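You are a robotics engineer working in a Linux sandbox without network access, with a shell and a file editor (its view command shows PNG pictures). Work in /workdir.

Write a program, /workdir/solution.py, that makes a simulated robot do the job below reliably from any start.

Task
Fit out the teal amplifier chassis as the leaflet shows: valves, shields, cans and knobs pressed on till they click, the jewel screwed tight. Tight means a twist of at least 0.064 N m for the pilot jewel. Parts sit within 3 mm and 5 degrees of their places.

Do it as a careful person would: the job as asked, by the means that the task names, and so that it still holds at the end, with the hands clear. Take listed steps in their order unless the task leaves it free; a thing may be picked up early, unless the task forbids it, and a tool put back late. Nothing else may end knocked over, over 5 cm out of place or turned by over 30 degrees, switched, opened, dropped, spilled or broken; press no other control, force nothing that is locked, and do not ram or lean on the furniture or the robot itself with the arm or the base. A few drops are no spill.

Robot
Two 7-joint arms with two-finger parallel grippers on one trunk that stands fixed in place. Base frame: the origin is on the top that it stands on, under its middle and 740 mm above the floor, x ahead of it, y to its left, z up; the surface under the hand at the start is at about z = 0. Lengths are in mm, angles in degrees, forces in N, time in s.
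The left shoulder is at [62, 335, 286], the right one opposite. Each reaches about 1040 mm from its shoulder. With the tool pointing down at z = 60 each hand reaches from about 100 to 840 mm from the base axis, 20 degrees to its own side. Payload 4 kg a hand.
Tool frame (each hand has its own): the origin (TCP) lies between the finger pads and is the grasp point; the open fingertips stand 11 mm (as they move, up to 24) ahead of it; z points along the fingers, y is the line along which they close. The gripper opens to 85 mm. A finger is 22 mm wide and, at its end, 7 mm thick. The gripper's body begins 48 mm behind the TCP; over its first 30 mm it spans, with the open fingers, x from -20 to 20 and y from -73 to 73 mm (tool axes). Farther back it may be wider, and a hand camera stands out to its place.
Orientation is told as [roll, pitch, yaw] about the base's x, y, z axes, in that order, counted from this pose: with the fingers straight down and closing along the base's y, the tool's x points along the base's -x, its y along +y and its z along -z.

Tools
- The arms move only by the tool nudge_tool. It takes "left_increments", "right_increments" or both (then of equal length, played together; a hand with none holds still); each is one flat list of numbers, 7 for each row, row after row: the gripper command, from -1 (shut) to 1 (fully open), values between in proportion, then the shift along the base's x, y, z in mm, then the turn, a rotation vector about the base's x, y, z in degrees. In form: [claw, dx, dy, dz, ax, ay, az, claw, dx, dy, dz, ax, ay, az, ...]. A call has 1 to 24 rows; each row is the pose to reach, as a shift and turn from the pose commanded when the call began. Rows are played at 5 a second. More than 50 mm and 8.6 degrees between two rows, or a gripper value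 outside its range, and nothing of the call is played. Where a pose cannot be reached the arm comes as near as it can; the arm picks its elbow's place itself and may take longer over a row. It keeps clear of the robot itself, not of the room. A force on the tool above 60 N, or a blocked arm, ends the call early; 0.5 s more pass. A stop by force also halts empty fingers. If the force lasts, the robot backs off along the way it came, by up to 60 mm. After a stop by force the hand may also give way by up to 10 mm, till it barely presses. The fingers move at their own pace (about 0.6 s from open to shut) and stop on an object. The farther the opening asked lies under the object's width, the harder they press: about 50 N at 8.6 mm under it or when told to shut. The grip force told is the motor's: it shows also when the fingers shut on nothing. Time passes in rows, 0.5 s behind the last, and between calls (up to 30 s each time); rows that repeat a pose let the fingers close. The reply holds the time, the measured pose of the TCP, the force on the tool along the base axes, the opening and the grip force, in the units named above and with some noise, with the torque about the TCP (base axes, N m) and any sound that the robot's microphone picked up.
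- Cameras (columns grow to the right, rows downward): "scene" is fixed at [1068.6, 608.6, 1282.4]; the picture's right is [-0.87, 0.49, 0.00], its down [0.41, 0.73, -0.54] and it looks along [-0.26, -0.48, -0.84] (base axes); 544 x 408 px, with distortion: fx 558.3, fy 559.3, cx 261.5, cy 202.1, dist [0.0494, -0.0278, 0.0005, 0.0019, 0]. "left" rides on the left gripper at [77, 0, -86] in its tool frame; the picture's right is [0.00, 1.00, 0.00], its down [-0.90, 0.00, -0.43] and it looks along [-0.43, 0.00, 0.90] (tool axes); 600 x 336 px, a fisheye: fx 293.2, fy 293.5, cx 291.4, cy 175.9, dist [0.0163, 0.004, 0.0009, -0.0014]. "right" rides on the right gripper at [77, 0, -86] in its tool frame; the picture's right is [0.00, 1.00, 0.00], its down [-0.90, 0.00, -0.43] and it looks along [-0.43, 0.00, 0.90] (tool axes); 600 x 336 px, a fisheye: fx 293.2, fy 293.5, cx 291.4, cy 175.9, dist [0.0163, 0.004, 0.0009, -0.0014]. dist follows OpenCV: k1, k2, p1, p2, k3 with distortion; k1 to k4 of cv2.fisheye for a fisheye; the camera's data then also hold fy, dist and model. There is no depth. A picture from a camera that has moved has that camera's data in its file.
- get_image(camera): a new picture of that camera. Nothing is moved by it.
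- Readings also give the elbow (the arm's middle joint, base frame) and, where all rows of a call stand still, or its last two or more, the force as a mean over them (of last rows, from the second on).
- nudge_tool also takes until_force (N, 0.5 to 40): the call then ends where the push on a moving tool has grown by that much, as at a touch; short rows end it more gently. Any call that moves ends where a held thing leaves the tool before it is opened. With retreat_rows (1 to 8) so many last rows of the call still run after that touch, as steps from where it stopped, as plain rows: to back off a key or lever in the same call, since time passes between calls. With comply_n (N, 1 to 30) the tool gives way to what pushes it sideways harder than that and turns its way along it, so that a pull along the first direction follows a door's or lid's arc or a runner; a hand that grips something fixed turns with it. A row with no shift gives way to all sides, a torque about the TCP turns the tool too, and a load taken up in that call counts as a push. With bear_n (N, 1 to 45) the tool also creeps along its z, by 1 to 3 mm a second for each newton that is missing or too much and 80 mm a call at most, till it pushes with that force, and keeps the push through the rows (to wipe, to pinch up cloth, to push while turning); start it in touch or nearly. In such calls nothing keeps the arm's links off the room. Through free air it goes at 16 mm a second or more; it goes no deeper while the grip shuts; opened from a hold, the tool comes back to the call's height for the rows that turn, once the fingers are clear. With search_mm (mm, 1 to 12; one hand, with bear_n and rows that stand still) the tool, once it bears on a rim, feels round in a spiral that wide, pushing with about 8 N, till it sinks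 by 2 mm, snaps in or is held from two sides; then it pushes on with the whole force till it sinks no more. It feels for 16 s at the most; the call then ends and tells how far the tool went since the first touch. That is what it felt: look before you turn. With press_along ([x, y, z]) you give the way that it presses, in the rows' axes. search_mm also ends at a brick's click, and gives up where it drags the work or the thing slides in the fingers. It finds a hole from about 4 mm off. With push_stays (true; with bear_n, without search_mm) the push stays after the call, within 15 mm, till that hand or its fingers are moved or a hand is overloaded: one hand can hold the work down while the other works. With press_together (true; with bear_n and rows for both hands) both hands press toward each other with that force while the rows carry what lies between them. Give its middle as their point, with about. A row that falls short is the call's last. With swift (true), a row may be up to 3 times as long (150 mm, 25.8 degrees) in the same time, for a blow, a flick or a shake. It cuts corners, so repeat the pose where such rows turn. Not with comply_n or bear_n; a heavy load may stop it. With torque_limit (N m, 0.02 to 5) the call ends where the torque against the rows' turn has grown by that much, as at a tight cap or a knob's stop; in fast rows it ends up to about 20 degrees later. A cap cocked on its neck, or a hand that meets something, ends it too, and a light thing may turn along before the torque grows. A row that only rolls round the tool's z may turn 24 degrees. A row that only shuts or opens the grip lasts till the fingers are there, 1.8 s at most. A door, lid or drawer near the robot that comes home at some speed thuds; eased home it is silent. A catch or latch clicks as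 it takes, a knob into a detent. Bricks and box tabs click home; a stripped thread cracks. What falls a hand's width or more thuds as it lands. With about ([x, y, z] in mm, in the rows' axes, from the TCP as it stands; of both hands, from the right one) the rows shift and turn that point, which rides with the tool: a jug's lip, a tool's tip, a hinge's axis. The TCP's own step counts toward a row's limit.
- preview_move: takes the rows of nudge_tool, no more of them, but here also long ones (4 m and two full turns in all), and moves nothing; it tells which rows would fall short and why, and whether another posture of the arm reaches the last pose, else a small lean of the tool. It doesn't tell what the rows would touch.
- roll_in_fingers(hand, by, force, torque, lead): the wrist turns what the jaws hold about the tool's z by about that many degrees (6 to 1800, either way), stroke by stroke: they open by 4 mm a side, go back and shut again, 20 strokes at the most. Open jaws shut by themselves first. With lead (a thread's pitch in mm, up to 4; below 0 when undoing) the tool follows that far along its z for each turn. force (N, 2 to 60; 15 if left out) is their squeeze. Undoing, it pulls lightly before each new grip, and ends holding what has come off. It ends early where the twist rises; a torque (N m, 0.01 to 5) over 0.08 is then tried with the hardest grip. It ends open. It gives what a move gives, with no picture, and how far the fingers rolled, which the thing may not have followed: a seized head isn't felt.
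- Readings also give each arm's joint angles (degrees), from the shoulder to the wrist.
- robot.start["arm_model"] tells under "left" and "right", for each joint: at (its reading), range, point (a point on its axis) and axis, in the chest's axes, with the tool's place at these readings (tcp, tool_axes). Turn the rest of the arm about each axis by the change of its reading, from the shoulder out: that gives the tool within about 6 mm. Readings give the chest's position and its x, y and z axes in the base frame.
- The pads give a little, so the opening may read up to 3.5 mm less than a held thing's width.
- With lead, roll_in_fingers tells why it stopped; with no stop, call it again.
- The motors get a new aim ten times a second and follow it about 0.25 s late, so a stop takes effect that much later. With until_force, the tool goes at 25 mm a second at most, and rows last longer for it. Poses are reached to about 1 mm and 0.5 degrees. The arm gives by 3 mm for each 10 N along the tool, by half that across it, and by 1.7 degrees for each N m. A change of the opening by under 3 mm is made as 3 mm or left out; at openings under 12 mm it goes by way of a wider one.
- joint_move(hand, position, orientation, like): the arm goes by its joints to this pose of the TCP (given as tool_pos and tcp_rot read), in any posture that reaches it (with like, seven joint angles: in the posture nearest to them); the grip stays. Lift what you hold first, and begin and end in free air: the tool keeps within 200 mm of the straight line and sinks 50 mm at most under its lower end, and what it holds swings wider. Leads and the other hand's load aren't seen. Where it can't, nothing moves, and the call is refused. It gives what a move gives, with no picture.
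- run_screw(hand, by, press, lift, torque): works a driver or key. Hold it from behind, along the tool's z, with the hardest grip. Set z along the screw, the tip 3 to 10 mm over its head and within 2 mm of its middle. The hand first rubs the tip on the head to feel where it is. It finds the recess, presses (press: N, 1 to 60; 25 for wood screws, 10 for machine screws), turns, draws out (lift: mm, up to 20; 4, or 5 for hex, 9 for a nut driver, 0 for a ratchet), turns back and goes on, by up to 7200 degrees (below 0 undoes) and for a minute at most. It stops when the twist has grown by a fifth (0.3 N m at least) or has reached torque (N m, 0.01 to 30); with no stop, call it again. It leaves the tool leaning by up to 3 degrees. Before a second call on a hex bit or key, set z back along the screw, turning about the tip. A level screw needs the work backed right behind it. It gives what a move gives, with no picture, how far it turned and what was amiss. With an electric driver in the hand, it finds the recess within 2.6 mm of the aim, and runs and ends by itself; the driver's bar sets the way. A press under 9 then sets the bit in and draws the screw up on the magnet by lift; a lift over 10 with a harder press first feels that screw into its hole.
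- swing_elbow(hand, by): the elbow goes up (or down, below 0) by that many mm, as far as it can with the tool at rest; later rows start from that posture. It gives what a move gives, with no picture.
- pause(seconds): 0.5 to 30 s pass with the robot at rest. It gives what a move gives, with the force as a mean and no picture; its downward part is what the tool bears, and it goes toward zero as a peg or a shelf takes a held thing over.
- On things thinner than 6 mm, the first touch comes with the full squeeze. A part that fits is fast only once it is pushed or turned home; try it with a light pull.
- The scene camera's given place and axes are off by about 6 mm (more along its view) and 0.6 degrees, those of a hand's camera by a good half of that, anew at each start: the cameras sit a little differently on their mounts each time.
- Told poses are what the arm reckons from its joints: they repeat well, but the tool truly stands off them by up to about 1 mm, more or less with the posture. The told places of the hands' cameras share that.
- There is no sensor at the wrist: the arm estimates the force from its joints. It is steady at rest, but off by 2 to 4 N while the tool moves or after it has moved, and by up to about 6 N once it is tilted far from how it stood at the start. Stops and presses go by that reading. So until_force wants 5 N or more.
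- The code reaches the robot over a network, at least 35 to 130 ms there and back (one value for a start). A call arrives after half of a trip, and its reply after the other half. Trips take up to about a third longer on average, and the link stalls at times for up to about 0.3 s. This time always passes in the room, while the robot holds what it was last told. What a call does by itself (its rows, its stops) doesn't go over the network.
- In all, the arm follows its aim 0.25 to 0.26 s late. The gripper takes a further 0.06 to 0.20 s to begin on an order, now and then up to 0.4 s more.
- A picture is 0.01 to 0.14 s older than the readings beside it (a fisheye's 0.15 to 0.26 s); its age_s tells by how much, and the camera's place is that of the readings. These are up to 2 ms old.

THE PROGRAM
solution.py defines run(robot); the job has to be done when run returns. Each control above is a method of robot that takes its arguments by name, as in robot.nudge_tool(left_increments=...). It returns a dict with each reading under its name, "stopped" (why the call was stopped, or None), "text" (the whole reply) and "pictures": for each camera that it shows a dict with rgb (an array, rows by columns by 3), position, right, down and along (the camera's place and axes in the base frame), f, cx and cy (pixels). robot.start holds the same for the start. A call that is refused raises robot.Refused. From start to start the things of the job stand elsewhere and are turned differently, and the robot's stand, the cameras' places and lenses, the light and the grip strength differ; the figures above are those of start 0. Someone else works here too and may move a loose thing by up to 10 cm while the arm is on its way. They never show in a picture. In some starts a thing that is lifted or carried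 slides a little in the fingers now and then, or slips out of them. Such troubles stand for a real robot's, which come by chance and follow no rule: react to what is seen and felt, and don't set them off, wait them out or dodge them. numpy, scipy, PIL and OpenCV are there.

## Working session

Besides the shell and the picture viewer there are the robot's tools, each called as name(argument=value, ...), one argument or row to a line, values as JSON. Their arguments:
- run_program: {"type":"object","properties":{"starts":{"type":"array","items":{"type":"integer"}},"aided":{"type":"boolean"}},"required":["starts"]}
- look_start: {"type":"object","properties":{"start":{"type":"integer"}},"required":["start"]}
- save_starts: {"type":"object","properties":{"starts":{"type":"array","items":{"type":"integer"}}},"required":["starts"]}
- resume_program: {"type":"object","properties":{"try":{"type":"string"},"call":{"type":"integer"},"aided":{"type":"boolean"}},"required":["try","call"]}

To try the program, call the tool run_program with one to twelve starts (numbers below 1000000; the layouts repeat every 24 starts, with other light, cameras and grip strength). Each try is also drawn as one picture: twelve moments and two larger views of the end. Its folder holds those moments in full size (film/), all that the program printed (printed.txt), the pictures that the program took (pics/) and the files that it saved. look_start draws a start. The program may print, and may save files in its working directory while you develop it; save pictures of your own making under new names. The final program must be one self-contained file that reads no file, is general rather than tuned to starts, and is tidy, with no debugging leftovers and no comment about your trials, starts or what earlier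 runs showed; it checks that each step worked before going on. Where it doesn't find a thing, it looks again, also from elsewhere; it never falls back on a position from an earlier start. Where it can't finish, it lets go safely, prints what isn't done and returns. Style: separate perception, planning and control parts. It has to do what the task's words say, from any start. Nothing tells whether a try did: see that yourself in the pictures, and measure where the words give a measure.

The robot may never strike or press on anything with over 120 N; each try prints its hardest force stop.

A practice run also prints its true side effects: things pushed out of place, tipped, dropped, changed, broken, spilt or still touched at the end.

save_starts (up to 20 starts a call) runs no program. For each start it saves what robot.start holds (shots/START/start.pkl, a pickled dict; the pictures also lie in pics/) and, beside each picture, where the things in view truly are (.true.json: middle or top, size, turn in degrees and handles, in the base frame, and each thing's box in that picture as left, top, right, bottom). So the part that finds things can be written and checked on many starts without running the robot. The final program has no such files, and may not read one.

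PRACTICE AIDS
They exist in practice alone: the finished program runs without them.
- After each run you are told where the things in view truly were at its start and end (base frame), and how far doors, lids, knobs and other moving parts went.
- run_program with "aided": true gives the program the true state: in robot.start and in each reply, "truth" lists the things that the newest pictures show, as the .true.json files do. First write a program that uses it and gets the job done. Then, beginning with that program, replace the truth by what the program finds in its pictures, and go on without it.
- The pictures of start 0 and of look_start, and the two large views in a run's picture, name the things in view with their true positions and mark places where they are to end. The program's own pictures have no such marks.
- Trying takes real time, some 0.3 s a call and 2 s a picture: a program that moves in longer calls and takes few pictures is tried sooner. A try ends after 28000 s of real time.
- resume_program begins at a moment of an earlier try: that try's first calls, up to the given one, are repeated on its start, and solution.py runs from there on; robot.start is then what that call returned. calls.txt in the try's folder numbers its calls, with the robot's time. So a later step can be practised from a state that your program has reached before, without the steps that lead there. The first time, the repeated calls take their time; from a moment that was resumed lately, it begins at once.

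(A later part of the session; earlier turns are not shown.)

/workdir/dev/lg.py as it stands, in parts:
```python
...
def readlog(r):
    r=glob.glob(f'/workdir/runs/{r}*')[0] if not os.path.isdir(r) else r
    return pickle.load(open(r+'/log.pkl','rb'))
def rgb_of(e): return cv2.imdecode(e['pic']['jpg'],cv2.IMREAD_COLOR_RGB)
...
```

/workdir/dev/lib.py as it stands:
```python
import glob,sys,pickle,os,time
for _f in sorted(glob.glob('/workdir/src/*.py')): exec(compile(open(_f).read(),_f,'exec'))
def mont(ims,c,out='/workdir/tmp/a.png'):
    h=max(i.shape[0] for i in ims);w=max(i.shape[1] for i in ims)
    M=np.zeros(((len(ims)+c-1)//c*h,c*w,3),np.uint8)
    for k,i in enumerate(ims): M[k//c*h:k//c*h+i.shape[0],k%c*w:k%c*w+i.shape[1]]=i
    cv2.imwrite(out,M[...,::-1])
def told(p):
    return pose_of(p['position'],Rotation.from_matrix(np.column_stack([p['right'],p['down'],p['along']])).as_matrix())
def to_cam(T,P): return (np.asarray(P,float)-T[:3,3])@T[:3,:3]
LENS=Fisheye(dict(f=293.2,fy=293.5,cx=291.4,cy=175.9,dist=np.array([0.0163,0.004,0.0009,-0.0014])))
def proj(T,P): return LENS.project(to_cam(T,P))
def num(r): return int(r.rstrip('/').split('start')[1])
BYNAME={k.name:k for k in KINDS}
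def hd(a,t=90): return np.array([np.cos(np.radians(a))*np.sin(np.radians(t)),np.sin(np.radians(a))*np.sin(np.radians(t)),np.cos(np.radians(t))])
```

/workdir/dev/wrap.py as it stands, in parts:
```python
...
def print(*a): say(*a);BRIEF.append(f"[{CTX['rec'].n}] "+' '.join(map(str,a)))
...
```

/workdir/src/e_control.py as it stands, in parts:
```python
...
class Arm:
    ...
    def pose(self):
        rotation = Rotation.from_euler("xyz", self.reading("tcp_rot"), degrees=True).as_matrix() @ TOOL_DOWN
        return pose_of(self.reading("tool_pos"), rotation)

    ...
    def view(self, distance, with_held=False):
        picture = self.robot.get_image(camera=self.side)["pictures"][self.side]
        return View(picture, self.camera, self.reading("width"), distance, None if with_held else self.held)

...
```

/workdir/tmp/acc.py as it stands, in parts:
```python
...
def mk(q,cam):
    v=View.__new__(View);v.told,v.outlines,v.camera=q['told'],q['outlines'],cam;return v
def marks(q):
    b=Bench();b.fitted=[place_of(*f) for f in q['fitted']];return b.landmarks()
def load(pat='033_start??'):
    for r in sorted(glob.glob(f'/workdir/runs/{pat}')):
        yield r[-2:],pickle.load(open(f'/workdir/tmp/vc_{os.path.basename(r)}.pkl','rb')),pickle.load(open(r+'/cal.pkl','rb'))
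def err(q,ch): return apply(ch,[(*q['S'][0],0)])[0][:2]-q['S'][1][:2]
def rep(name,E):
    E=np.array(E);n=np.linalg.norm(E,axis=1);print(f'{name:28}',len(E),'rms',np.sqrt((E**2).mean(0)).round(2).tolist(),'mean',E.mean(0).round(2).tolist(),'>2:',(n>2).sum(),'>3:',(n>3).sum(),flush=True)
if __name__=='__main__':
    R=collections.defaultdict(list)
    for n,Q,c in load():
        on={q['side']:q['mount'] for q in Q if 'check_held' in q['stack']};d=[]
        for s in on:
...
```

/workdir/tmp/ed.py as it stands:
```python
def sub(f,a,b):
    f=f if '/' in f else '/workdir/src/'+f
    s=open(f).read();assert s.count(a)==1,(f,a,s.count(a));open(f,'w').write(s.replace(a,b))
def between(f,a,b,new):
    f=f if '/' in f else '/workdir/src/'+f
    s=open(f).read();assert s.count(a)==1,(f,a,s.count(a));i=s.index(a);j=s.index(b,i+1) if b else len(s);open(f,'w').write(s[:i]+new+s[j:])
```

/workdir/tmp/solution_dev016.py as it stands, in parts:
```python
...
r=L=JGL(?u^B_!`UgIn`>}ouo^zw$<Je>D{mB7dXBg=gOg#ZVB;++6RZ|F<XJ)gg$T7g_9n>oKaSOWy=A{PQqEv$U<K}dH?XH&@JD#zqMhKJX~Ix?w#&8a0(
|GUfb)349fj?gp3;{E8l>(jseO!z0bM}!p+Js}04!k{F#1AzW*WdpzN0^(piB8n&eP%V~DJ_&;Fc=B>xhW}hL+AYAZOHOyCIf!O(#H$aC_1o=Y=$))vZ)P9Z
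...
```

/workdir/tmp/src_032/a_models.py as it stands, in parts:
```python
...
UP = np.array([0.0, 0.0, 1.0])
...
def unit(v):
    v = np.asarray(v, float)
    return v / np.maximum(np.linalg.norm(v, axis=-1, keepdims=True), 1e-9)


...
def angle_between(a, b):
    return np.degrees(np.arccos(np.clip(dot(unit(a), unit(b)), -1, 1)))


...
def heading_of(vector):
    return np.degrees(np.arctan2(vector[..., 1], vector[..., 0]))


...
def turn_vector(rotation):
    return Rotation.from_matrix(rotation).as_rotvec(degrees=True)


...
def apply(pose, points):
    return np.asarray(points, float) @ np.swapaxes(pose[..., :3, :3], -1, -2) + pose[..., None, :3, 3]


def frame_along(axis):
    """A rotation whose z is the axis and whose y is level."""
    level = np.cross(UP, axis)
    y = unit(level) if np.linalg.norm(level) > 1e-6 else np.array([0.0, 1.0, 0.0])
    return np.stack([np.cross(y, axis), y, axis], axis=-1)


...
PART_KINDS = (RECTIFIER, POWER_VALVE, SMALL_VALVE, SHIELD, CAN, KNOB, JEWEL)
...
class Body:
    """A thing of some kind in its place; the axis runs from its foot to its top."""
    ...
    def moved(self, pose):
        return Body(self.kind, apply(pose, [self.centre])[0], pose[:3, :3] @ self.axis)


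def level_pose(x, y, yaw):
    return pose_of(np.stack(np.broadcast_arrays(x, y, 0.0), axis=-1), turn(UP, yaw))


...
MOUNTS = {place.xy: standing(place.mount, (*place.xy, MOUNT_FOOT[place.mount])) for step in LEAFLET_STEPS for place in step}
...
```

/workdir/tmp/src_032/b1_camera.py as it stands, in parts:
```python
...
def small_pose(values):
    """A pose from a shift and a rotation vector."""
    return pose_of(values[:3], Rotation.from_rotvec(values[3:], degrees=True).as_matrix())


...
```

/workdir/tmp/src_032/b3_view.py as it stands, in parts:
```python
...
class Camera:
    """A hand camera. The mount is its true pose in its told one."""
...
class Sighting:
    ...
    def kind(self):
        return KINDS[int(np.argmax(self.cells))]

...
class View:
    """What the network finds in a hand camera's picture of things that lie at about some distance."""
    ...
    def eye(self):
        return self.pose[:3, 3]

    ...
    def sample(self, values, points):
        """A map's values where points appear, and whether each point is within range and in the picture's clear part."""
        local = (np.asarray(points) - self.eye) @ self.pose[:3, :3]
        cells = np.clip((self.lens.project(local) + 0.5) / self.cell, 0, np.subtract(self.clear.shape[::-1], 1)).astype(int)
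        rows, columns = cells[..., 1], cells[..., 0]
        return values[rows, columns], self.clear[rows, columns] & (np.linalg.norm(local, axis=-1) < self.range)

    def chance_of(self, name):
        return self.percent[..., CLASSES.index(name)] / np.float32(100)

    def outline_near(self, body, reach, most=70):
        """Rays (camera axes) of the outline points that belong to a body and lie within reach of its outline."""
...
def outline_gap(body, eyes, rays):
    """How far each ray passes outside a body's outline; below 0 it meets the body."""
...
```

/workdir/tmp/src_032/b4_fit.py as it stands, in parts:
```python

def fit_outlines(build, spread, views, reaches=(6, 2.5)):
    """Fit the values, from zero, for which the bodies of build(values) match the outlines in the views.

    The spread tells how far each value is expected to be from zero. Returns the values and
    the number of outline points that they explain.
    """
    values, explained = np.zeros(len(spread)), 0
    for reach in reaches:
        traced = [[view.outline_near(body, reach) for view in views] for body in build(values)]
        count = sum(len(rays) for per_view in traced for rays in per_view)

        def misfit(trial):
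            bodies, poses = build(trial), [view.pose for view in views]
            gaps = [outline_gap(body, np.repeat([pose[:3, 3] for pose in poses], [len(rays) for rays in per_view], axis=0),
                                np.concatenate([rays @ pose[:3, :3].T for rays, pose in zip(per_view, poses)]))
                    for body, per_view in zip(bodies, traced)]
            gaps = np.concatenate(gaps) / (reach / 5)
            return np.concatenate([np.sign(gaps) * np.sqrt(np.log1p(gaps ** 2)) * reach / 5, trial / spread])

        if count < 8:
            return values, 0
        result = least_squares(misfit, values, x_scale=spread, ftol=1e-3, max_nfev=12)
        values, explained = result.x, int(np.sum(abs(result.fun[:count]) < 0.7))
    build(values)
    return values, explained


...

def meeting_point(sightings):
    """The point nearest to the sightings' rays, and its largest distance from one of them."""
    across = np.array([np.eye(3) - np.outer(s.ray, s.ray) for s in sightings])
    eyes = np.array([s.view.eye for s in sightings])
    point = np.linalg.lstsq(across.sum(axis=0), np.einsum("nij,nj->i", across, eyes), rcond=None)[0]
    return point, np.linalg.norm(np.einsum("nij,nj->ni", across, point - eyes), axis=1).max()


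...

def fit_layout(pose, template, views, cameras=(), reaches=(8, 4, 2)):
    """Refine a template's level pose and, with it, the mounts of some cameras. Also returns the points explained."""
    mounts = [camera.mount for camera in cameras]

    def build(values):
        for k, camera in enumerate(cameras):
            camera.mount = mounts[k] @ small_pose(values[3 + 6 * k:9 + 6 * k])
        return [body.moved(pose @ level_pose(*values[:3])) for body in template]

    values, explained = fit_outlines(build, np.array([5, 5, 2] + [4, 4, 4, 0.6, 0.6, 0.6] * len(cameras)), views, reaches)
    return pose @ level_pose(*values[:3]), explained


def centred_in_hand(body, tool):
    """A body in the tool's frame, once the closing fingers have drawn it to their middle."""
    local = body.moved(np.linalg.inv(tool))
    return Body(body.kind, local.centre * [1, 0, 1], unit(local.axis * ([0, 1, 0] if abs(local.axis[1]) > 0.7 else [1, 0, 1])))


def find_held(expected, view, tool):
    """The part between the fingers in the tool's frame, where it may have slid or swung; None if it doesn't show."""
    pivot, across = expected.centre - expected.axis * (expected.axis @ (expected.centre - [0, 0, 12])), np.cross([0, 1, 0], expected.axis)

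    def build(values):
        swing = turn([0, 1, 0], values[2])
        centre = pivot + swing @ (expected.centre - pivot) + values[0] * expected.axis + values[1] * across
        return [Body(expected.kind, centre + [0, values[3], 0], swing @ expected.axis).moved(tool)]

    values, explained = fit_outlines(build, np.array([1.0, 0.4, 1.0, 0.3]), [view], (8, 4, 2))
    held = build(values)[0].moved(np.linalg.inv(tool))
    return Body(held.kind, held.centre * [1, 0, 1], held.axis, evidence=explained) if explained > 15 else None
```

```bash
cd /workdir/dev && cat > ../tmp/acc4.py <<'E'
"""per-view camera pose in the chassis frame, with information matrix"""
import sys;sys.path.insert(0,'/workdir/tmp')
from acc import *
out={}
for n,Q,c in load():
    L=[q for q in Q if 'check_held' in q['stack']];ch=L[0]['chassis'];on={q['side']:q['mount'] for q in L};o=[]
    for q in Q:
        if not('circle' in q['stack'] or 'line_up' in q['stack']) or (n=='81' and q['n']>690) or (n=='76' and q['n']>880): continue
        cam=Camera(on[q['side']]);v=mk(q,cam);B=[b.moved(ch) for b in marks(q)];m0=cam.mount
        def build(x): cam.mount=m0@small_pose(x);return B
        x,ex=fit_outlines(build,np.array([4,4,4,1,1,1.]),[v],(6,3,1.5));m0=cam.mount
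        tr=[v.outline_near(b,1.5) for b in B]
        def gaps(x):
            T=v.told@m0@small_pose(x);return np.concatenate([outline_gap(b,np.tile(T[:3,3],(len(r),1)),r@T[:3,:3].T) for b,r in zip(B,tr)])
        g=gaps(np.zeros(6));J=np.array([(gaps(e*.01)-g)/.01 for e in np.eye(6)]).T
        o.append(dict(q,outlines=None,rel=np.linalg.inv(ch)@v.told@m0,J=J,g=g,who=np.repeat(np.arange(len(B)),[len(r) for r in tr]),ex=ex))
    out[n]=(ch,on,o);print(n,len(o),[x['ex'] for x in o],np.round([x['g'].std() for x in o[::4]],2).tolist())
pickle.dump(out,open('/workdir/tmp/pg.pkl','wb'))
E
time OMP_NUM_THREADS=1 OPENBLAS_NUM_THREADS=1 python3 ../tmp/acc4.py 2>&1 | cut -c1-330
```

```text
72 44 [542, 656, 566, 489, 646, 629, 502, 664, 555, 490, 640, 519, 280, 298, 114, 165, 316, 232, 54, 86, 128, 255, 323, 392, 607, 431, 481, 503, 593, 602, 522, 524, 466, 318, 392, 275, 414, 303, 460, 333, 384, 262, 297, 45] [0.3, 0.36, 0.31, 0.45, 0.52, 0.53, 0.49, 0.5, 0.63, 0.53, 0.45]
73 50 [498, 624, 631, 478, 651, 640, 438, 618, 632, 468, 665, 618, 299, 438, 285, 280, 340, 258, 329, 385, 594, 549, 298, 412, 511, 509, 494, 463, 519, 496, 570, 499, 351, 366, 298, 381, 525, 377, 391, 434, 414, 272, 492, 441, 655, 553, 450, 420, 652, 456] [0.28, 0.31, 0.33, 0.34, 0.58, 0.43, 0.55, 0.54, 0.47, 0.59, 0.54, 0.38, 
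74 50 [465, 618, 611, 488, 640, 614, 671, 631, 627, 490, 658, 622, 216, 273, 397, 331, 114, 185, 485, 387, 427, 379, 423, 275, 312, 349, 406, 387, 408, 390, 359, 370, 424, 423, 428, 412, 276, 378, 555, 532, 401, 306, 612, 407, 489, 363, 546, 455, 221, 80] [0.25, 0.27, 0.31, 0.43, 0.41, 0.57, 0.5, 0.68, 0.6, 0.49, 0.53, 0.47, 0.4
75 46 [545, 652, 644, 400, 575, 596, 499, 629, 596, 425, 592, 681, 314, 241, 111, 221, 426, 383, 276, 366, 385, 381, 489, 483, 462, 506, 295, 368, 467, 364, 141, 171, 537, 549, 279, 227, 561, 378, 556, 395, 472, 426, 658, 464, 156, 29] [0.29, 0.25, 0.32, 0.44, 0.42, 0.6, 0.65, 0.62, 0.61, 0.55, 0.39, 0.53]
76 38 [603, 550, 606, 653, 535, 573, 595, 549, 608, 642, 541, 659, 334, 332, 328, 321, 328, 316, 127, 180, 439, 374, 361, 371, 462, 484, 527, 488, 435, 264, 446, 459, 255, 286, 356, 304, 408, 204] [0.32, 0.31, 0.32, 0.45, 0.43, 0.41, 0.46, 0.67, 0.43, 0.54]
77 50 [539, 582, 642, 600, 564, 677, 559, 575, 652, 571, 567, 564, 466, 435, 126, 189, 140, 309, 341, 391, 545, 476, 472, 330, 444, 484, 436, 483, 442, 474, 448, 516, 473, 488, 458, 434, 325, 154, 459, 471, 482, 273, 647, 517, 376, 305, 524, 489, 398, 281] [0.33, 0.41, 0.3, 0.32, 0.57, 0.5, 0.56, 0.63, 0.57, 0.63, 0.57, 0.55, 0.
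78 48 [430, 461, 621, 591, 440, 522, 583, 447, 636, 597, 371, 692, 31, 221, 516, 400, 366, 274, 406, 381, 441, 333, 335, 158, 224, 255, 433, 333, 321, 225, 405, 365, 380, 308, 396, 374, 406, 239, 221, 163, 422, 300, 312, 302, 574, 445, 77, 13] [0.23, 0.26, 0.28, 0.19, 0.37, 0.57, 0.51, 0.65, 0.61, 0.46, 0.42, 0.42]
79 46 [442, 454, 638, 633, 442, 555, 603, 452, 647, 622, 441, 565, 461, 445, 535, 447, 368, 260, 562, 487, 371, 440, 383, 214, 594, 314, 443, 384, 451, 412, 461, 404, 618, 485, 278, 176, 164, 51, 404, 367, 623, 573, 276, 194, 261, 204] [0.28, 0.29, 0.28, 0.28, 0.35, 0.46, 0.4, 0.45, 0.41, 0.7, 0.44, 0.51]
80 50 [621, 447, 645, 585, 433, 550, 556, 458, 626, 619, 438, 711, 90, 220, 528, 472, 304, 225, 289, 231, 270, 374, 424, 438, 457, 401, 428, 413, 484, 423, 277, 314, 260, 278, 350, 123, 316, 188, 318, 174, 173, 46, 445, 329, 505, 525, 350, 248, 275, 195] [0.34, 0.35, 0.28, 0.42, 0.63, 0.51, 0.52, 0.55, 0.43, 0.62, 0.57, 0.45, 0.
81 36 [575, 641, 560, 467, 609, 667, 513, 733, 569, 548, 608, 592, 75, 128, 272, 331, 380, 248, 74, 130, 180, 292, 312, 399, 388, 401, 346, 374, 71, 81, 188, 208, 498, 443, 292, 317] [0.28, 0.32, 0.25, 0.39, 0.32, 0.62, 0.54, 0.26, 0.48]
82 48 [498, 728, 559, 504, 603, 564, 503, 747, 568, 526, 586, 642, 184, 250, 389, 353, 129, 197, 228, 399, 181, 329, 290, 413, 464, 449, 410, 475, 338, 323, 254, 301, 464, 405, 356, 225, 403, 259, 512, 379, 624, 519, 577, 520, 405, 266, 455, 288] [0.3, 0.34, 0.31, 0.42, 0.57, 0.41, 0.52, 0.58, 0.54, 0.48, 0.48, 0.44]
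83 48 [614, 456, 631, 602, 422, 566, 604, 458, 638, 629, 392, 695, 191, 262, 382, 279, 461, 361, 256, 379, 353, 424, 350, 176, 351, 138, 239, 245, 411, 372, 406, 389, 336, 254, 308, 109, 290, 216, 554, 342, 385, 326, 505, 418, 343, 223, 643, 363] [0.32, 0.36, 0.29, 0.44, 0.4, 0.51, 0.58, 0.6, 0.6, 0.7, 0.55, 0.55]
real	1m22.283s
user	1m21.504s
sys	0m0.097s
```

```bash
cd /workdir/dev && cat > ../tmp/acc5.py <<'E'
import sys;sys.path.insert(0,'/workdir/tmp')
from acc import *
G=pickle.load(open('/workdir/tmp/pg.pkl','rb'))
def vec(M): return np.r_[M[:3,3],turn_vector(M[:3,:3])]
def solve(ch,on,O,noise,wk=1.,split=False):
    W=[]
    for o in O:
        B=marks(o);w=np.array([1 if b.kind not in PART_KINDS else wk for b in B])[o['who']];H=(o['J'].T*w)@o['J']/(.4**2*8)+1e-6*np.eye(6)
        A=np.eye(6);A[:3,3:]=0
        W.append(np.linalg.cholesky(np.linalg.inv(np.linalg.inv(H)+np.diag(noise)**2)).T)
    def st(x): return ch@level_pose(*x[:3]),{'left':small_pose(x[3:9]),'right':small_pose(x[9:15])}
    def res(x):
        C,M=st(x);return np.r_[np.concatenate([w@vec(np.linalg.inv(C@o['rel'])@o['told']@M[o['side']]) for o,w in zip(O,W)]),x[3:15]/np.tile([4,4,4,.6,.6,.6],2)]
    x=np.r_[0,0,0,vec(on['left']),vec(on['right'])];r=res(x);J=np.array([(res(x+e*.01)-r)/.01 for e in np.eye(15)]).T
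    w=np.ones(len(r))
    for _ in range(4):
        d=np.linalg.lstsq(J*w[:,None],-r*w,rcond=None)[0];e=r+J@d;w=1/np.sqrt(1+(e/3)**2)
    return (*st(x+d),e[:-12].reshape(-1,6))
if __name__=='__main__':
    K=collections.defaultdict(list)
    for n,(ch,on,O) in G.items():
        for o in O:
            for k,b in enumerate(marks(o)): K[b.kind.name]+=list(o['g'][o['who']==k])
    for k,v in K.items(): print(k,len(v),np.mean(v).round(2),np.std(v).round(2))
    for name,noise,wk in(('tight',[.1]*3+[.03]*3,1),('mid',[.4]*3+[.1]*3,1),('loose',[.7]*3+[.3]*3,1),('mid w',[.4]*3+[.1]*3,.2)):
        R=collections.defaultdict(list);EE=[]
        for n,(ch,on,O) in G.items():
            C0=solve(ch,on,O[:12],noise,wk)[0];C2,_,e=solve(ch,on,O,noise,wk);EE+=list(e)
            for i,o in enumerate(O):
                if o['S'] is not None: R['cal'].append(err(o,C0));R['all'].append(err(o,C2));R['so far'].append(err(o,solve(ch,on,O[:i+1],noise,wk)[0]))
        for k,v in R.items(): rep(name+' '+k,v)
        print(np.std(EE,0))
E
time OMP_NUM_THREADS=1 OPENBLAS_NUM_THREADS=1 python3 ../tmp/acc5.py 2>&1 | cut -c1-330
```

```text
big socket 59304 -0.08 0.3
small socket 31659 0.03 0.29
stud 7750 -0.21 0.51
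shaft 35950 -0.09 0.48
power valve 30575 -0.05 0.6
rectifier valve 14413 -0.09 0.64
small valve 13690 -0.05 0.6
valve shield 20176 -0.02 0.49
capacitor can 7973 -0.06 0.48
control knob 5491 -0.08 0.45
pilot jewel 1698 0.07 0.62
tight cal                    169 rms [1.18, 0.79] mean [-0.84, 0.0] >2: 25 >3: 1
tight all                    169 rms [1.06, 0.96] mean [-0.51, -0.17] >2: 21 >3: 3
tight so far                 169 rms [1.08, 0.85] mean [-0.67, -0.1] >2: 16 >3: 1
[4.9 3.8 2.7 1.7 1.6 1.6]
mid cal                      169 rms [1.18, 0.76] mean [-0.88, -0.02] >2: 22 >3: 1
mid all                      169 rms [1.07, 0.87] mean [-0.57, -0.18] >2: 15 >3: 1
mid so far                   169 rms [1.11, 0.79] mean [-0.75, -0.1] >2: 15 >3: 1
[1.7 1.3 1.5 1.4 1.3 1.1]
loose cal                    169 rms [1.2, 0.74] mean [-0.9, -0.02] >2: 22 >3: 1
loose all                    169 rms [1.1, 0.83] mean [-0.63, -0.15] >2: 12 >3: 1
loose so far                 169 rms [1.17, 0.78] mean [-0.81, -0.09] >2: 20 >3: 1
[1.1 1.  1.  0.7 0.7 0.5]
mid w cal                    169 rms [1.18, 0.76] mean [-0.88, -0.02] >2: 22 >3: 1
mid w all                    169 rms [1.06, 0.88] mean [-0.57, -0.17] >2: 16 >3: 1
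mid w so far                 169 rms [1.09, 0.79] mean [-0.74, -0.1] >2: 12 >3: 1
[1.5 1.2 1.2 1.  0.9 0.9]
real	0m21.439s
user	0m20.980s
sys	0m0.088s
```

```bash
cd /workdir/dev && python3 - <<'E'
from lg import *
for s in (72,73,75,77,78,79,80,83):
    D=readlog(f'033_start{s}');last=None;o=[]
    for e in D['log']:
        t=[t for t in e['r'].get('truth',[]) if 'chassis' in t['name']]
        if t:
            c=(*t[0]['centre'].astype(int).tolist(),t[0]['yaw'])
            if c!=last: o.append((e['n'],c,e['stack'].split('>')[0]))
            last=c
    print(s,o[:7])
E
```

```text
Traceback (most recent call last):
  File "<stdin>", line 7, in <module>
AttributeError: 'list' object has no attribute 'astype'
```

```bash
cd /workdir/dev && python3 - <<'E'
from lg import *
for s in (72,73,75,77,78,79,80,83):
    D=readlog(f'033_start{s}');last=None;o=[]
    for e in D['log']:
        t=[t for t in e['r'].get('truth',[]) if 'chassis' in t['name']]
        if t:
            c=(*map(int,t[0]['centre']),t[0]['yaw'])
            if c!=last: o.append((e['n'],c,e['stack'].split('>')[0][:6]))
            last=c
    print(s,o[:6])
E
```

```text
72 [(1, (580, 24, 62, 13.0), 'get_to'), (578, (581, 24, 62, 13.0), 'find_m')]
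73 [(1, (565, -102, 62, 180.0), 'get_to'), (648, (566, -102, 62, 180.0), 'find_m'), (650, (565, -102, 62, 180.0), 'find_m'), (652, (566, -102, 62, 180.0), 'find_m'), (655, (565, -102, 62, 180.0), 'find_m'), (666, (566, -102, 62, 180.0), 'press_')]
75 [(1, (630, -49, 62, -161.0), 'get_to'), (660, (631, -49, 62, -161.0), 'find_m'), (1139, (631, -50, 62, -161.0), 'find_m'), (1143, (631, -49, 62, -161.0), 'press_')]
77 [(1, (602, -9, 62, -88.0), 'get_to'), (528, (603, -9, 62, -88.0), 'find_m'), (968, (603, -10, 62, -88.0), 'find_m'), (974, (603, -9, 62, -88.0), 'find_m'), (1078, (603, -10, 62, -88.0), 'screw_'), (1082, (604, -10, 62, -88.0), 'screw_')]
78 [(1, (615, 10, 62, 90.0), 'get_to'), (741, (616, 10, 62, 90.0), 'find_m'), (772, (615, 10, 62, 90.0), 'find_m'), (800, (616, 10, 62, 90.0), 'screw_')]
79 [(1, (615, 60, 62, 90.0), 'get_to'), (738, (616, 60, 62, 90.0), 'find_m')]
80 [(1, (615, 10, 62, 90.0), 'get_to'), (509, (616, 10, 62, 90.0), 'press_'), (856, (616, 11, 62, 90.0), 'find_m'), (924, (616, 10, 62, 90.0), 'screw_'), (1101, (616, 11, 62, 90.0), 'press_')]
83 [(1, (615, 10, 62, 90.0), 'get_to'), (596, (616, 10, 62, 90.0), 'press_')]
```

```bash
cd /workdir/dev && cat > ../tmp/acc6.py <<'E'
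import sys;sys.path.insert(0,'/workdir/tmp')
from acc import *
R=collections.defaultdict(list);DD=[]
PL=np.array([(*xy,0) for xy in MOUNTS],float)
for n,Q,c in load():
    L=[q for q in Q if 'line_up' in q['stack'] and not((n=='81' and q['n']>690) or (n=='76' and q['n']>880))];ch0=L[0]['chassis'];F=[]
    for q in L:
        v=mk(q,Camera(q['mount']));p,ex=fit_layout(ch0,marks(q),[v],reaches=(8,3,1.5));F.append((p,ex))
        w=np.array([len(v.outline_near(b.moved(p),1.5)) for b in marks(q)]);d=np.linalg.norm(apply(p,PL)-apply(ch0,PL),axis=1);h=Body(BYNAME[q['held'][0]],*q['held'][1:3]).moved(q['tool']);k=np.linalg.norm(apply(ch0,PL)[:,:2]-h.centre[:2],axis=1).argmin()
        ex0=sum(len(v.outline_near(b.moved(ch0),1.5)) for b in marks(q))
        DD.append((d[k],w@d/max(w.sum(),1),ex,ex0/max(w.sum(),1)))
    for g in(0,.05,.1,.15,.25,.4,1):
        ch=ch0
        for q,(p,ex) in zip(L,F):
            D=np.linalg.inv(ch)@p;ch=ch@level_pose(*(np.r_[D[:2,3],heading_of(D[:3,0])]*g*min(ex/300,1)*(ex>50)))
            if q['S'] is not None: R[g].append(err(q,ch))
for k,v in R.items(): rep(str(k),v)
DD=np.array(DD);D=DD[DD[:,2]>50];print(len(DD),len(D),[np.percentile(D[:,k],[50,90,97,99,100]).round(1).tolist() for k in(0,1)],np.percentile(D[:,3],[0,1,3,10,50]).round(2).tolist())
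print(DD[np.argsort(-DD[:,1])[:12]])
E
time OMP_NUM_THREADS=1 OPENBLAS_NUM_THREADS=1 python3 ../tmp/acc6.py 2>&1 | cut -c1-330
```

```text
0                            169 rms [1.15, 0.93] mean [-0.67, -0.04] >2: 28 >3: 3
0.05                         169 rms [1.05, 0.85] mean [-0.62, -0.16] >2: 9 >3: 1
0.1                          169 rms [1.04, 0.9] mean [-0.57, -0.23] >2: 17 >3: 1
0.15                         169 rms [1.06, 0.95] mean [-0.54, -0.26] >2: 22 >3: 2
0.25                         169 rms [1.11, 1.02] mean [-0.51, -0.29] >2: 24 >3: 5
0.4                          169 rms [1.17, 1.11] mean [-0.48, -0.31] >2: 23 >3: 9
1                            169 rms [1.3, 1.37] mean [-0.43, -0.33] >2: 46 >3: 12
410 404 [[1.1, 3.2, 4.6, 5.6, 6.8], [1.2, 3.2, 4.7, 5.3, 6.2]] [0.14, 0.29, 0.35, 0.56, 0.96]
[[  6.2   6.2 188.    0.8]
 [  6.8   6.1 339.    0.4]
 [  5.6   5.8 307.    0.5]
 [  6.4   5.4 303.    0.4]
 [  5.    5.3 311.    0.2]
 [  5.    5.2 276.    0.2]
 [  5.    5.2 275.    0.3]
 [  4.9   5.1  95.    0.6]
 [  5.    5.1 266.    0.6]
 [  4.5   4.9 267.    0.6]
 [  6.    4.8 299.    0.5]
 [  4.6   4.8 180.    0.3]]
real	0m41.719s
user	0m41.299s
sys	0m0.070s
```

```bash
cd /workdir/dev && cat > ../tmp/acc7.py <<'E'
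import sys;sys.path.insert(0,'/workdir/tmp')
from acc5 import *
R=collections.defaultdict(list);noise=[.6]*3+[.18]*3
def disc(o,C,M):
    B=marks(o);w=np.bincount(o['who'],minlength=len(B));P=np.array([b.centre for b in B]);T=o['told']@M[o['side']]
    seen=apply(np.linalg.inv(o['rel']),P);exp=apply(np.linalg.inv(T)@C,P);d=np.linalg.norm(np.cross(unit(seen),exp),axis=1);return w@d/w.sum()
for n,(ch,on,O) in G.items():
    c0=solve(ch,on,O[:12],noise);ca=solve(ch,on,O,noise);row=[n]
    for i,o in enumerate(O):
        if i<12 or o['ex']<150: continue
        R['online'].append(disc(o,ch,on));R['cal'].append(disc(o,*c0[:2]));R['all'].append(disc(o,*ca[:2]));R['so far'].append(disc(o,*solve(ch,on,O[:i],noise)[:2]))
    for s in('left','right'): row+=[s[0],'on',vec(np.linalg.inv(ca[1][s])@on[s]),'cal',vec(np.linalg.inv(ca[1][s])@c0[1][s])]
    print(*row)
for k,v in R.items(): print(k,np.percentile(v,[50,90,99,100]).round(2).tolist())
ch,on,O=G['82']
for o in O[:12]: T=o['told'];print(o['side'],np.linalg.inv(ch)[:3]@T[:,3],round(heading_of(T[:3,0])),round(angle_between(T[:3,2],-UP)))
E
time OMP_NUM_THREADS=1 OPENBLAS_NUM_THREADS=1 python3 ../tmp/acc7.py 2>&1 | cut -c1-330
```

```text
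72 l on [-2.2 -0.   0.4 -0.1  0.4  0.1] cal [ 0.1  0.   0.1 -0.  -0.1  0. ] r on [ 0.4  0.1 -0.   0.  -0.2 -0.1] cal [-0.2 -0.  -0.   0.  -0.1 -0.1]
73 l on [-0.7 -0.  -0.7  0.2  0.   0. ] cal [-0.2 -0.6 -0.6 -0.1  0.   0. ] r on [-0.3 -1.2 -0.  -0.2  0.1  0.1] cal [ 0.1 -0.1 -0.1  0.1 -0.1  0.1]
74 l on [ 0.3  0.1  0.  -0.   0.1 -0.1] cal [ 0.6  0.6  0.1  0.1  0.  -0. ] r on [ 0.7  0.8  0.   0.2 -0.2 -0.1] cal [-0.4  0.3  0.1  0.   0.   0. ]
75 l on [ 0.2 -0.   0.2  0.  -0.2  0. ] cal [-0.2  0.1 -0.   0.1 -0.   0. ] r on [-0.1 -0.1  0.5 -0.1 -0.   0.1] cal [ 0.2  0.2  0.4  0.  -0.1  0.1]
76 l on [-0.9 -0.1  0.2 -0.2  0.2 -0.2] cal [-0.2  0.8  0.2  0.1  0.  -0.1] r on [-0.4  0.1  0.4  0.   0.1 -0.2] cal [-0.   0.2  0.1  0.1 -0.  -0.1]
77 l on [-0.  -0.1 -0.  -0.1  0.  -0.1] cal [ 0.   0.2  0.1  0.   0.  -0. ] r on [-0.1  0.2  0.3  0.  -0.   0. ] cal [-0.2 -0.2  0.1 -0.  -0.   0. ]
78 l on [-3.3  1.5 -1.   0.5  0.5  0.1] cal [-0.4 -0.2 -0.   0.  -0.1 -0. ] r on [ 0.4 -0.1 -0.6 -0.  -0.  -0.2] cal [-0.1 -0.2 -0.5 -0.1  0.1  0. ]
79 l on [ 0.2 -0.9  0.6 -0.3 -0.   0.4] cal [ 0.4  0.4  0.1  0.  -0.   0. ] r on [ 2.  -1.4 -0.2 -0.3 -0.4  0.1] cal [ 0.8 -0.5 -0.  -0.  -0.   0. ]
80 l on [-0.  -0.2 -0.6 -0.  -0.1  0.1] cal [ 0.1 -0.4 -0.7 -0.  -0.1  0.3] r on [ 4.9  1.2 -1.5  0.5 -0.8 -0.1] cal [ 0.7 -0.7 -0.3 -0.  -0.1  0.2]
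81 l on [ 4.  -3.9  1.  -0.8 -0.7 -0.1] cal [-0.4 -0.6  0.2  0.1 -0.   0.1] r on [-0.2  0.2  0.2  0.1  0.2 -0.1] cal [ 0.2 -0.3  0.1  0.1 -0.   0. ]
82 l on [ 0.2  0.1  0.4  0.  -0.1  0. ] cal [ 0.2  0.2  0.5  0.  -0.1  0.1] r on [-1.3  1.7  1.  -0.   0.4  0. ] cal [ 0.2 -0.2  0.2 -0.  -0.1  0.1]
83 l on [-0.1  0.3 -0.   0.1 -0.   0.1] cal [-0.   0.  -0.1  0.1 -0.   0.1] r on [ 1.8 -0.3 -1.9  0.1 -0.5 -0.2] cal [-0.3 -0.2  0.1 -0.  -0.   0.1]
online [1.03, 2.5, 4.34, 4.87]
cal [1.07, 1.85, 2.78, 3.11]
all [0.81, 1.41, 2.12, 2.65]
so far [0.93, 1.59, 2.24, 2.94]
right [-118.4   74.5  237.2] 56 28
right [  3.6 -34.9 237.6] 175 27
right [ 23.5 -34.1 237.9] -121 29
right [ 99.9  84.7 237. ] -55 27
right [-138.8   58.1  237.3] 5 27
right [ -7.2 -52.3 237.8] 64 23
left [-93.1  83.5 238.2] 55 27
left [  5.  -34.9 237.5] 175 27
left [ 26.8 -34.3 237.8] -121 29
left [145.4  59.3 237.7] -59 29
left [-136.5   58.8  238.1] 5 27
left [ -5.8 -51.4 237.9] 150 29
real	0m10.701s
user	0m10.519s
sys	0m0.063s
```

```bash
cd /workdir && cp -r src tmp/src_033 && cd tmp && python3 - <<'E'
from ed import *
between('b4_fit.py','def fit_outlines(','def meeting_point','''Fit = collections.namedtuple("Fit", "values explained covariance")


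def fit_outlines(build, spread, views, reaches=(6, 2.5)):
    """Fit the values, from zero, for which the bodies of build(values) match the outlines in the views.

    The spread tells how far each value is expected to be from zero. The fit tells how many outline points it explains.
    """
    fit = Fit(np.zeros(len(spread)), 0, None)
    for reach in reaches:
        traced = [[view.outline_near(body, reach) for view in views] for body in build(fit.values)]
        count = sum(len(rays) for per_view in traced for rays in per_view)

        def misfit(trial):
            bodies, poses = build(trial), [view.pose for view in views]
            gaps = [outline_gap(body, np.repeat([pose[:3, 3] for pose in poses], [len(rays) for rays in per_view], axis=0),
                                np.concatenate([rays @ pose[:3, :3].T for rays, pose in zip(per_view, poses)]))
                    for body, per_view in zip(bodies, traced)]
            gaps = np.concatenate(gaps) / (reach / 5)
            return np.concatenate([np.sign(gaps) * np.sqrt(np.log1p(gaps ** 2)) * reach / 5, trial / spread])

        if count < 8:
            return Fit(fit.values, 0, None)
        result = least_squares(misfit, fit.values, x_scale=spread, ftol=1e-3, max_nfev=12)
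        fit = Fit(result.x, int(np.sum(abs(result.fun[:count]) < 0.7)), np.linalg.inv(result.jac.T @ result.jac))
    return fit


def fit_body(body, views, spread=(6, 6, 6, 20, 20), **options):
    """A body fitted to its outlines, and the number of points that it explains."""
    frame = frame_along(body.axis)

    def build(values):
        return [Body(body.kind, body.centre + values[:3], unit(frame @ [*np.radians(values[3:]), 1]))]

    fit = fit_outlines(build, np.array(spread, float), views, **options)
    return build(fit.values)[0], fit.explained


''')
between('b4_fit.py','def fit_layout(','def centred_in_hand','''def fit_layout(pose, template, views):
    """Refine a template's level pose."""
    def build(values):
        return [body.moved(pose @ level_pose(*values)) for body in template]

    return pose @ level_pose(*fit_outlines(build, np.array([5, 5, 2]), views, (8, 4, 2)).values)


class Tracker:
    """A Kalman filter for the chassis' level pose and the mounts of the two cameras, fed with close views of the chassis.

    A view tells where its camera is in relation to the chassis. The arm's own reckoning is a little off, differently
    in each posture, and the chassis creeps as it is worked on. A view that is far from the expected shows it nudged.
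    """

    MOUNT_SPREAD, ARM_SPREAD = np.repeat((4, 0.8), 3), np.repeat((0.6, 0.18), 3)
    CREEP, NUDGE, SURPRISE = np.array([0.1, 0.1, 0.02]), np.array([5, 5, 2]), 30

    def __init__(self, cameras):
        self.cameras = cameras
        self.covariance = np.diag(np.concatenate([self.NUDGE, self.MOUNT_SPREAD, self.MOUNT_SPREAD]) ** 2)

    def loosen(self, spread):
        self.covariance[:3, :3] += np.diag(spread ** 2)

    def correct(self, chassis, landmarks, view, reaches):
        """The chassis' pose after taking in a view; the cameras' mounts are corrected on the way."""
        seen = np.linalg.inv(view.pose) @ chassis

        def build(values):
            return [body.moved(view.pose @ np.linalg.inv(small_pose(values)) @ seen) for body in landmarks]

        fit = fit_outlines(build, 1.5 * self.MOUNT_SPREAD, [view], reaches)
        if fit.explained < 50:
            return chassis
        effect = np.zeros((6, 3))
        effect[:3, :2], effect[:3, 2], effect[3:, 2] = seen[:3, :2], np.radians(np.cross(seen[:3, 3], seen[:3, 2])), seen[:3, 2]
        effect = np.hstack([-effect] + [np.eye(6) * (camera is view.camera) for camera in self.cameras])
        noise = fit.covariance + np.diag(self.ARM_SPREAD ** 2)
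        self.surprise = surprise = fit.values @ np.linalg.solve(effect @ self.covariance @ effect.T + noise, fit.values)
        self.loosen(self.NUDGE if surprise > self.SURPRISE else self.CREEP)
        gain = self.covariance @ effect.T @ np.linalg.inv(effect @ self.covariance @ effect.T + noise)
        self.covariance -= gain @ effect @ self.covariance
        shift, *corrections = np.split(gain @ fit.values, (3, 9))
        for camera, correction in zip(self.cameras, corrections):
            camera.mount = camera.mount @ small_pose(correction)
        return chassis @ level_pose(*shift)


''')
sub('b4_fit.py','''    values, explained = fit_outlines(build, np.array([1.0, 0.4, 1.0, 0.3]), [view], (8, 4, 2))''','''    values, explained, _ = fit_outlines(build, np.array([1.0, 0.4, 1.0, 0.3]), [view], (8, 4, 2))''')
E
cat > acc8.py <<'E'
import sys;sys.path.insert(0,'/workdir/tmp')
from acc5 import *
R=collections.defaultdict(list);SU=[];noise=[.6]*3+[.18]*3
for n,Q,c in load():
    cams={s:Camera() for s in('left','right')};C=[q for q in Q if 'circle' in q['stack']];ch=C[0]['chassis'];ca=solve(*G[n],noise);row=[n]
    for reaches in((14,7,3,1.5),(5,3,1.5)):
        T=Tracker(list(cams.values()));su=[]
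        for q in C: ch=T.correct(ch,marks(q),mk(q,cams[q['side']]),reaches);su.append(round(T.surprise))
        row+=[max(su)]+[np.abs(vec(np.linalg.inv(ca[1][s])@cams[s].mount)[:3]).max().round(1) for s in cams]
    ch0=ch;su=[]
    for q in Q:
        if 'line_up' not in q['stack']: continue
        ch=T.correct(ch,marks(q),mk(q,cams[q['side']]),(8,3,1.5));su.append(round(T.surprise))
        if q['S'] is not None:
            moved=(n=='81' and q['n']>690) or (n=='76' and q['n']>880)
            R['moved'+n if moved else 'ekf'].append(err(q,ch))
    print(*row,sorted(su)[-6:],np.median(su),flush=True)
for k,v in R.items(): rep(k,v)
E
time OMP_NUM_THREADS=1 OPENBLAS_NUM_THREADS=1 python3 acc8.py 2>&1 | cut -c1-330
```

```text
72 5 0.3 0.2 4 0.3 0.2 [7, 8, 12, 12, 12, 12] 3.0
73 9 0.6 0.1 8 0.6 0.1 [9, 9, 9, 10, 11, 14] 3.5
74 4 0.7 0.4 5 0.6 0.4 [12, 13, 15, 15, 24, 42] 6.0
75 3 0.2 0.4 3 0.3 0.4 [13, 17, 17, 19, 19, 27] 5.0
76 5 0.8 0.2 5 0.8 0.2 [13, 16, 19, 20, 60, 196] 3.0
77 8 0.2 0.2 2 0.3 0.2 [7, 7, 8, 10, 11, 24] 3.5
78 9 0.4 0.5 9 0.4 0.5 [6, 6, 7, 9, 14, 38] 3.0
79 8 0.5 0.7 8 0.5 0.7 [7, 9, 14, 15, 19, 21] 3.0
80 11 0.7 0.9 12 0.7 0.9 [10, 10, 11, 11, 46, 68] 5.0
81 13 0.7 0.3 13 0.6 0.3 [17, 20, 21, 35, 152, 241] 6.0
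82 15 0.5 0.3 14 0.4 0.3 [15, 15, 17, 21, 21, 25] 4.0
83 8 0.1 0.3 8 0.0 0.3 [28, 29, 35, 48, 58, 61] 8.0
ekf                          169 rms [1.06, 1.33] mean [-0.52, -0.15] >2: 20 >3: 6
moved76                      5 rms [0.74, 0.55] mean [0.69, 0.17] >2: 0 >3: 0
moved81                      11 rms [21.08, 12.33] mean [15.77, -8.79] >2: 9 >3: 8
real	1m48.298s
user	1m47.225s
sys	0m0.078s
```

```bash
cd /workdir/tmp && cat > acc9.py <<'E'
import sys;sys.path.insert(0,'/workdir/tmp')
from acc5 import *
import copy
R=collections.defaultdict(list)
for n,Q,c in load():
    cams={s:Camera() for s in('left','right')};C=[q for q in Q if 'circle' in q['stack']];ch=C[0]['chassis']
    T=Tracker(list(cams.values()))
    for q in C: ch=T.correct(ch,marks(q),mk(q,cams[q['side']]),(14,7,3,1.5))
    for name,cr in(('a',.1),('b',.2)):
      T2,cams2,ch2=copy.deepcopy((T,cams,ch));T2.SURPRISE=110;T2.CREEP=np.array([cr,cr,cr/5]);o=[]
      for q in Q:
        if 'line_up' not in q['stack'] or (n=='81' and q['n']>690): continue
        ch2=T2.correct(ch2,marks(q),mk(q,cams2[q['side']]),(8,3,1.5))
        if T2.surprise>35 and name=='a': print(n,q['n'],round(T2.surprise))
        if q['S'] is not None: R[name+('moved' if n=='76' and q['n']>880 else '')].append(err(q,ch2))
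for k,v in R.items(): rep(k,v)
E
time OMP_NUM_THREADS=1 OPENBLAS_NUM_THREADS=1 python3 acc9.py 2>&1 | cut -c1-330
```

```text
74 562 42
76 976 60
76 978 76
76 1017 663
78 498 39
80 719 67
83 168 48
83 353 59
83 688 54
a                            169 rms [1.05, 0.87] mean [-0.61, -0.14] >2: 12 >3: 1
b                            169 rms [1.05, 0.95] mean [-0.52, -0.19] >2: 16 >3: 1
amoved                       5 rms [10.63, 7.44] mean [5.26, 3.34] >2: 1 >3: 1
bmoved                       5 rms [3.29, 0.91] mean [2.18, 0.11] >2: 1 >3: 1
real	2m37.075s
user	2m36.017s
sys	0m0.071s
```

```bash
cd /workdir/tmp && cat > acc10.py <<'E'
import sys;sys.path.insert(0,'/workdir/tmp')
from acc5 import *
rng=np.random.default_rng(0);out=[];noise=[.6]*3+[.18]*3
for n in ('72','74','78','80','83','82'):
    D=readlog('033_start'+n);ch,on,O=G[n];C,M,_=solve(ch,on,O,noise)
    for o in O[12::2]:
        e=D['log'][o['n']-1];v=View(dict(e['pic'],rgb=rgb_of(e)),Camera(M[o['side']]),e['width'],140+30*('bring' not in e['stack']));B=marks(o);P=np.array([b.centre for b in B])
        for d in(0,5,10,20,40):
            a=rng.uniform(0,6.3);c=C@level_pose(d*np.cos(a),d*np.sin(a),rng.normal()*d/5)
            def build(x): return [b.moved(c@level_pose(*x)) for b in B]
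            f=fit_outlines(build,np.array([5,5,2.]),[v],(12,6,2.5));p=c@level_pose(*f.values)
            bare,shown=v.sample(v.chance_of('background'),apply(p,P));k=np.linalg.norm(apply(C,P)[:,:2]-o['tool'][:2,3],axis=1).argmin()
            wide=sum(len(v.outline_near(b.moved(p),12)) for b in B)
            out.append((d,np.linalg.norm(apply(p,P)[k]-apply(C,P)[k]),np.linalg.norm(apply(p,P)[k]-apply(c,P)[k]),f.explained,wide,shown.sum(),bare[shown].mean() if shown.any() else 0))
pickle.dump(np.array(out),open('lost.pkl','wb'))
A=np.array(out)
for d in(0,5,10,20,40):
    a=A[A[:,0]==d];ok=a[:,1]<4;r=a[:,3]/np.maximum(a[:,4],1)
    print(d,len(a),'ok',ok.sum(),'move',np.percentile(a[ok,2],[50,90,100]) if ok.any() else'','ratio',np.percentile(r[ok],[0,3,10,50]).round(2).tolist() if ok.any() else'','bare',np.percentile(a[ok,6],[50,90,97,100]).round(2).tolist() if ok.any() else'')
    if (~ok).any(): print('    wrong: ratio',np.percentile(r[~ok],[50,80,90,100]).round(2).tolist(),'bare',np.percentile(a[~ok,6],[0,10,30,50]).round(2).tolist(),'move',np.percentile(a[~ok,2],[0,10,30,50]))
E
time OMP_NUM_THREADS=1 OPENBLAS_NUM_THREADS=1 python3 acc10.py 2>&1 | cut -c1-330; tail -1 ../nets/n7.log
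```

```text
0 108 ok 108 move [0.9 1.7 3.2] ratio [0.55, 0.6, 0.71, 0.88] bare [0.0, 0.04, 0.07, 0.19]
5 108 ok 108 move [ 5.4  6.7 12.9] ratio [0.55, 0.6, 0.71, 0.88] bare [0.0, 0.04, 0.07, 0.19]
10 108 ok 108 move [10.2 12.7 16.6] ratio [0.55, 0.6, 0.71, 0.88] bare [0.0, 0.04, 0.07, 0.19]
20 108 ok 85 move [20.4 26.1 48. ] ratio [0.24, 0.48, 0.72, 0.89] bare [0.0, 0.04, 0.11, 0.19]
    wrong: ratio [0.09, 0.2, 0.24, 0.26] bare [0.07, 0.23, 0.47, 0.57] move [0.  1.2 3.3 6.8]
40 108 ok 14 move [40.  47.7 52.1] ratio [0.72, 0.74, 0.79, 0.87] bare [0.0, 0.04, 0.13, 0.19]
    wrong: ratio [0.13, 0.33, 0.46, 0.92] bare [0.0, 0.06, 0.51, 0.67] move [ 0.   1.9  6.2 10. ]
12250 3762 ce 0.6825 off 6.85 axis 0.323
real	1m8.166s
user	1m6.600s
sys	0m0.891s
```

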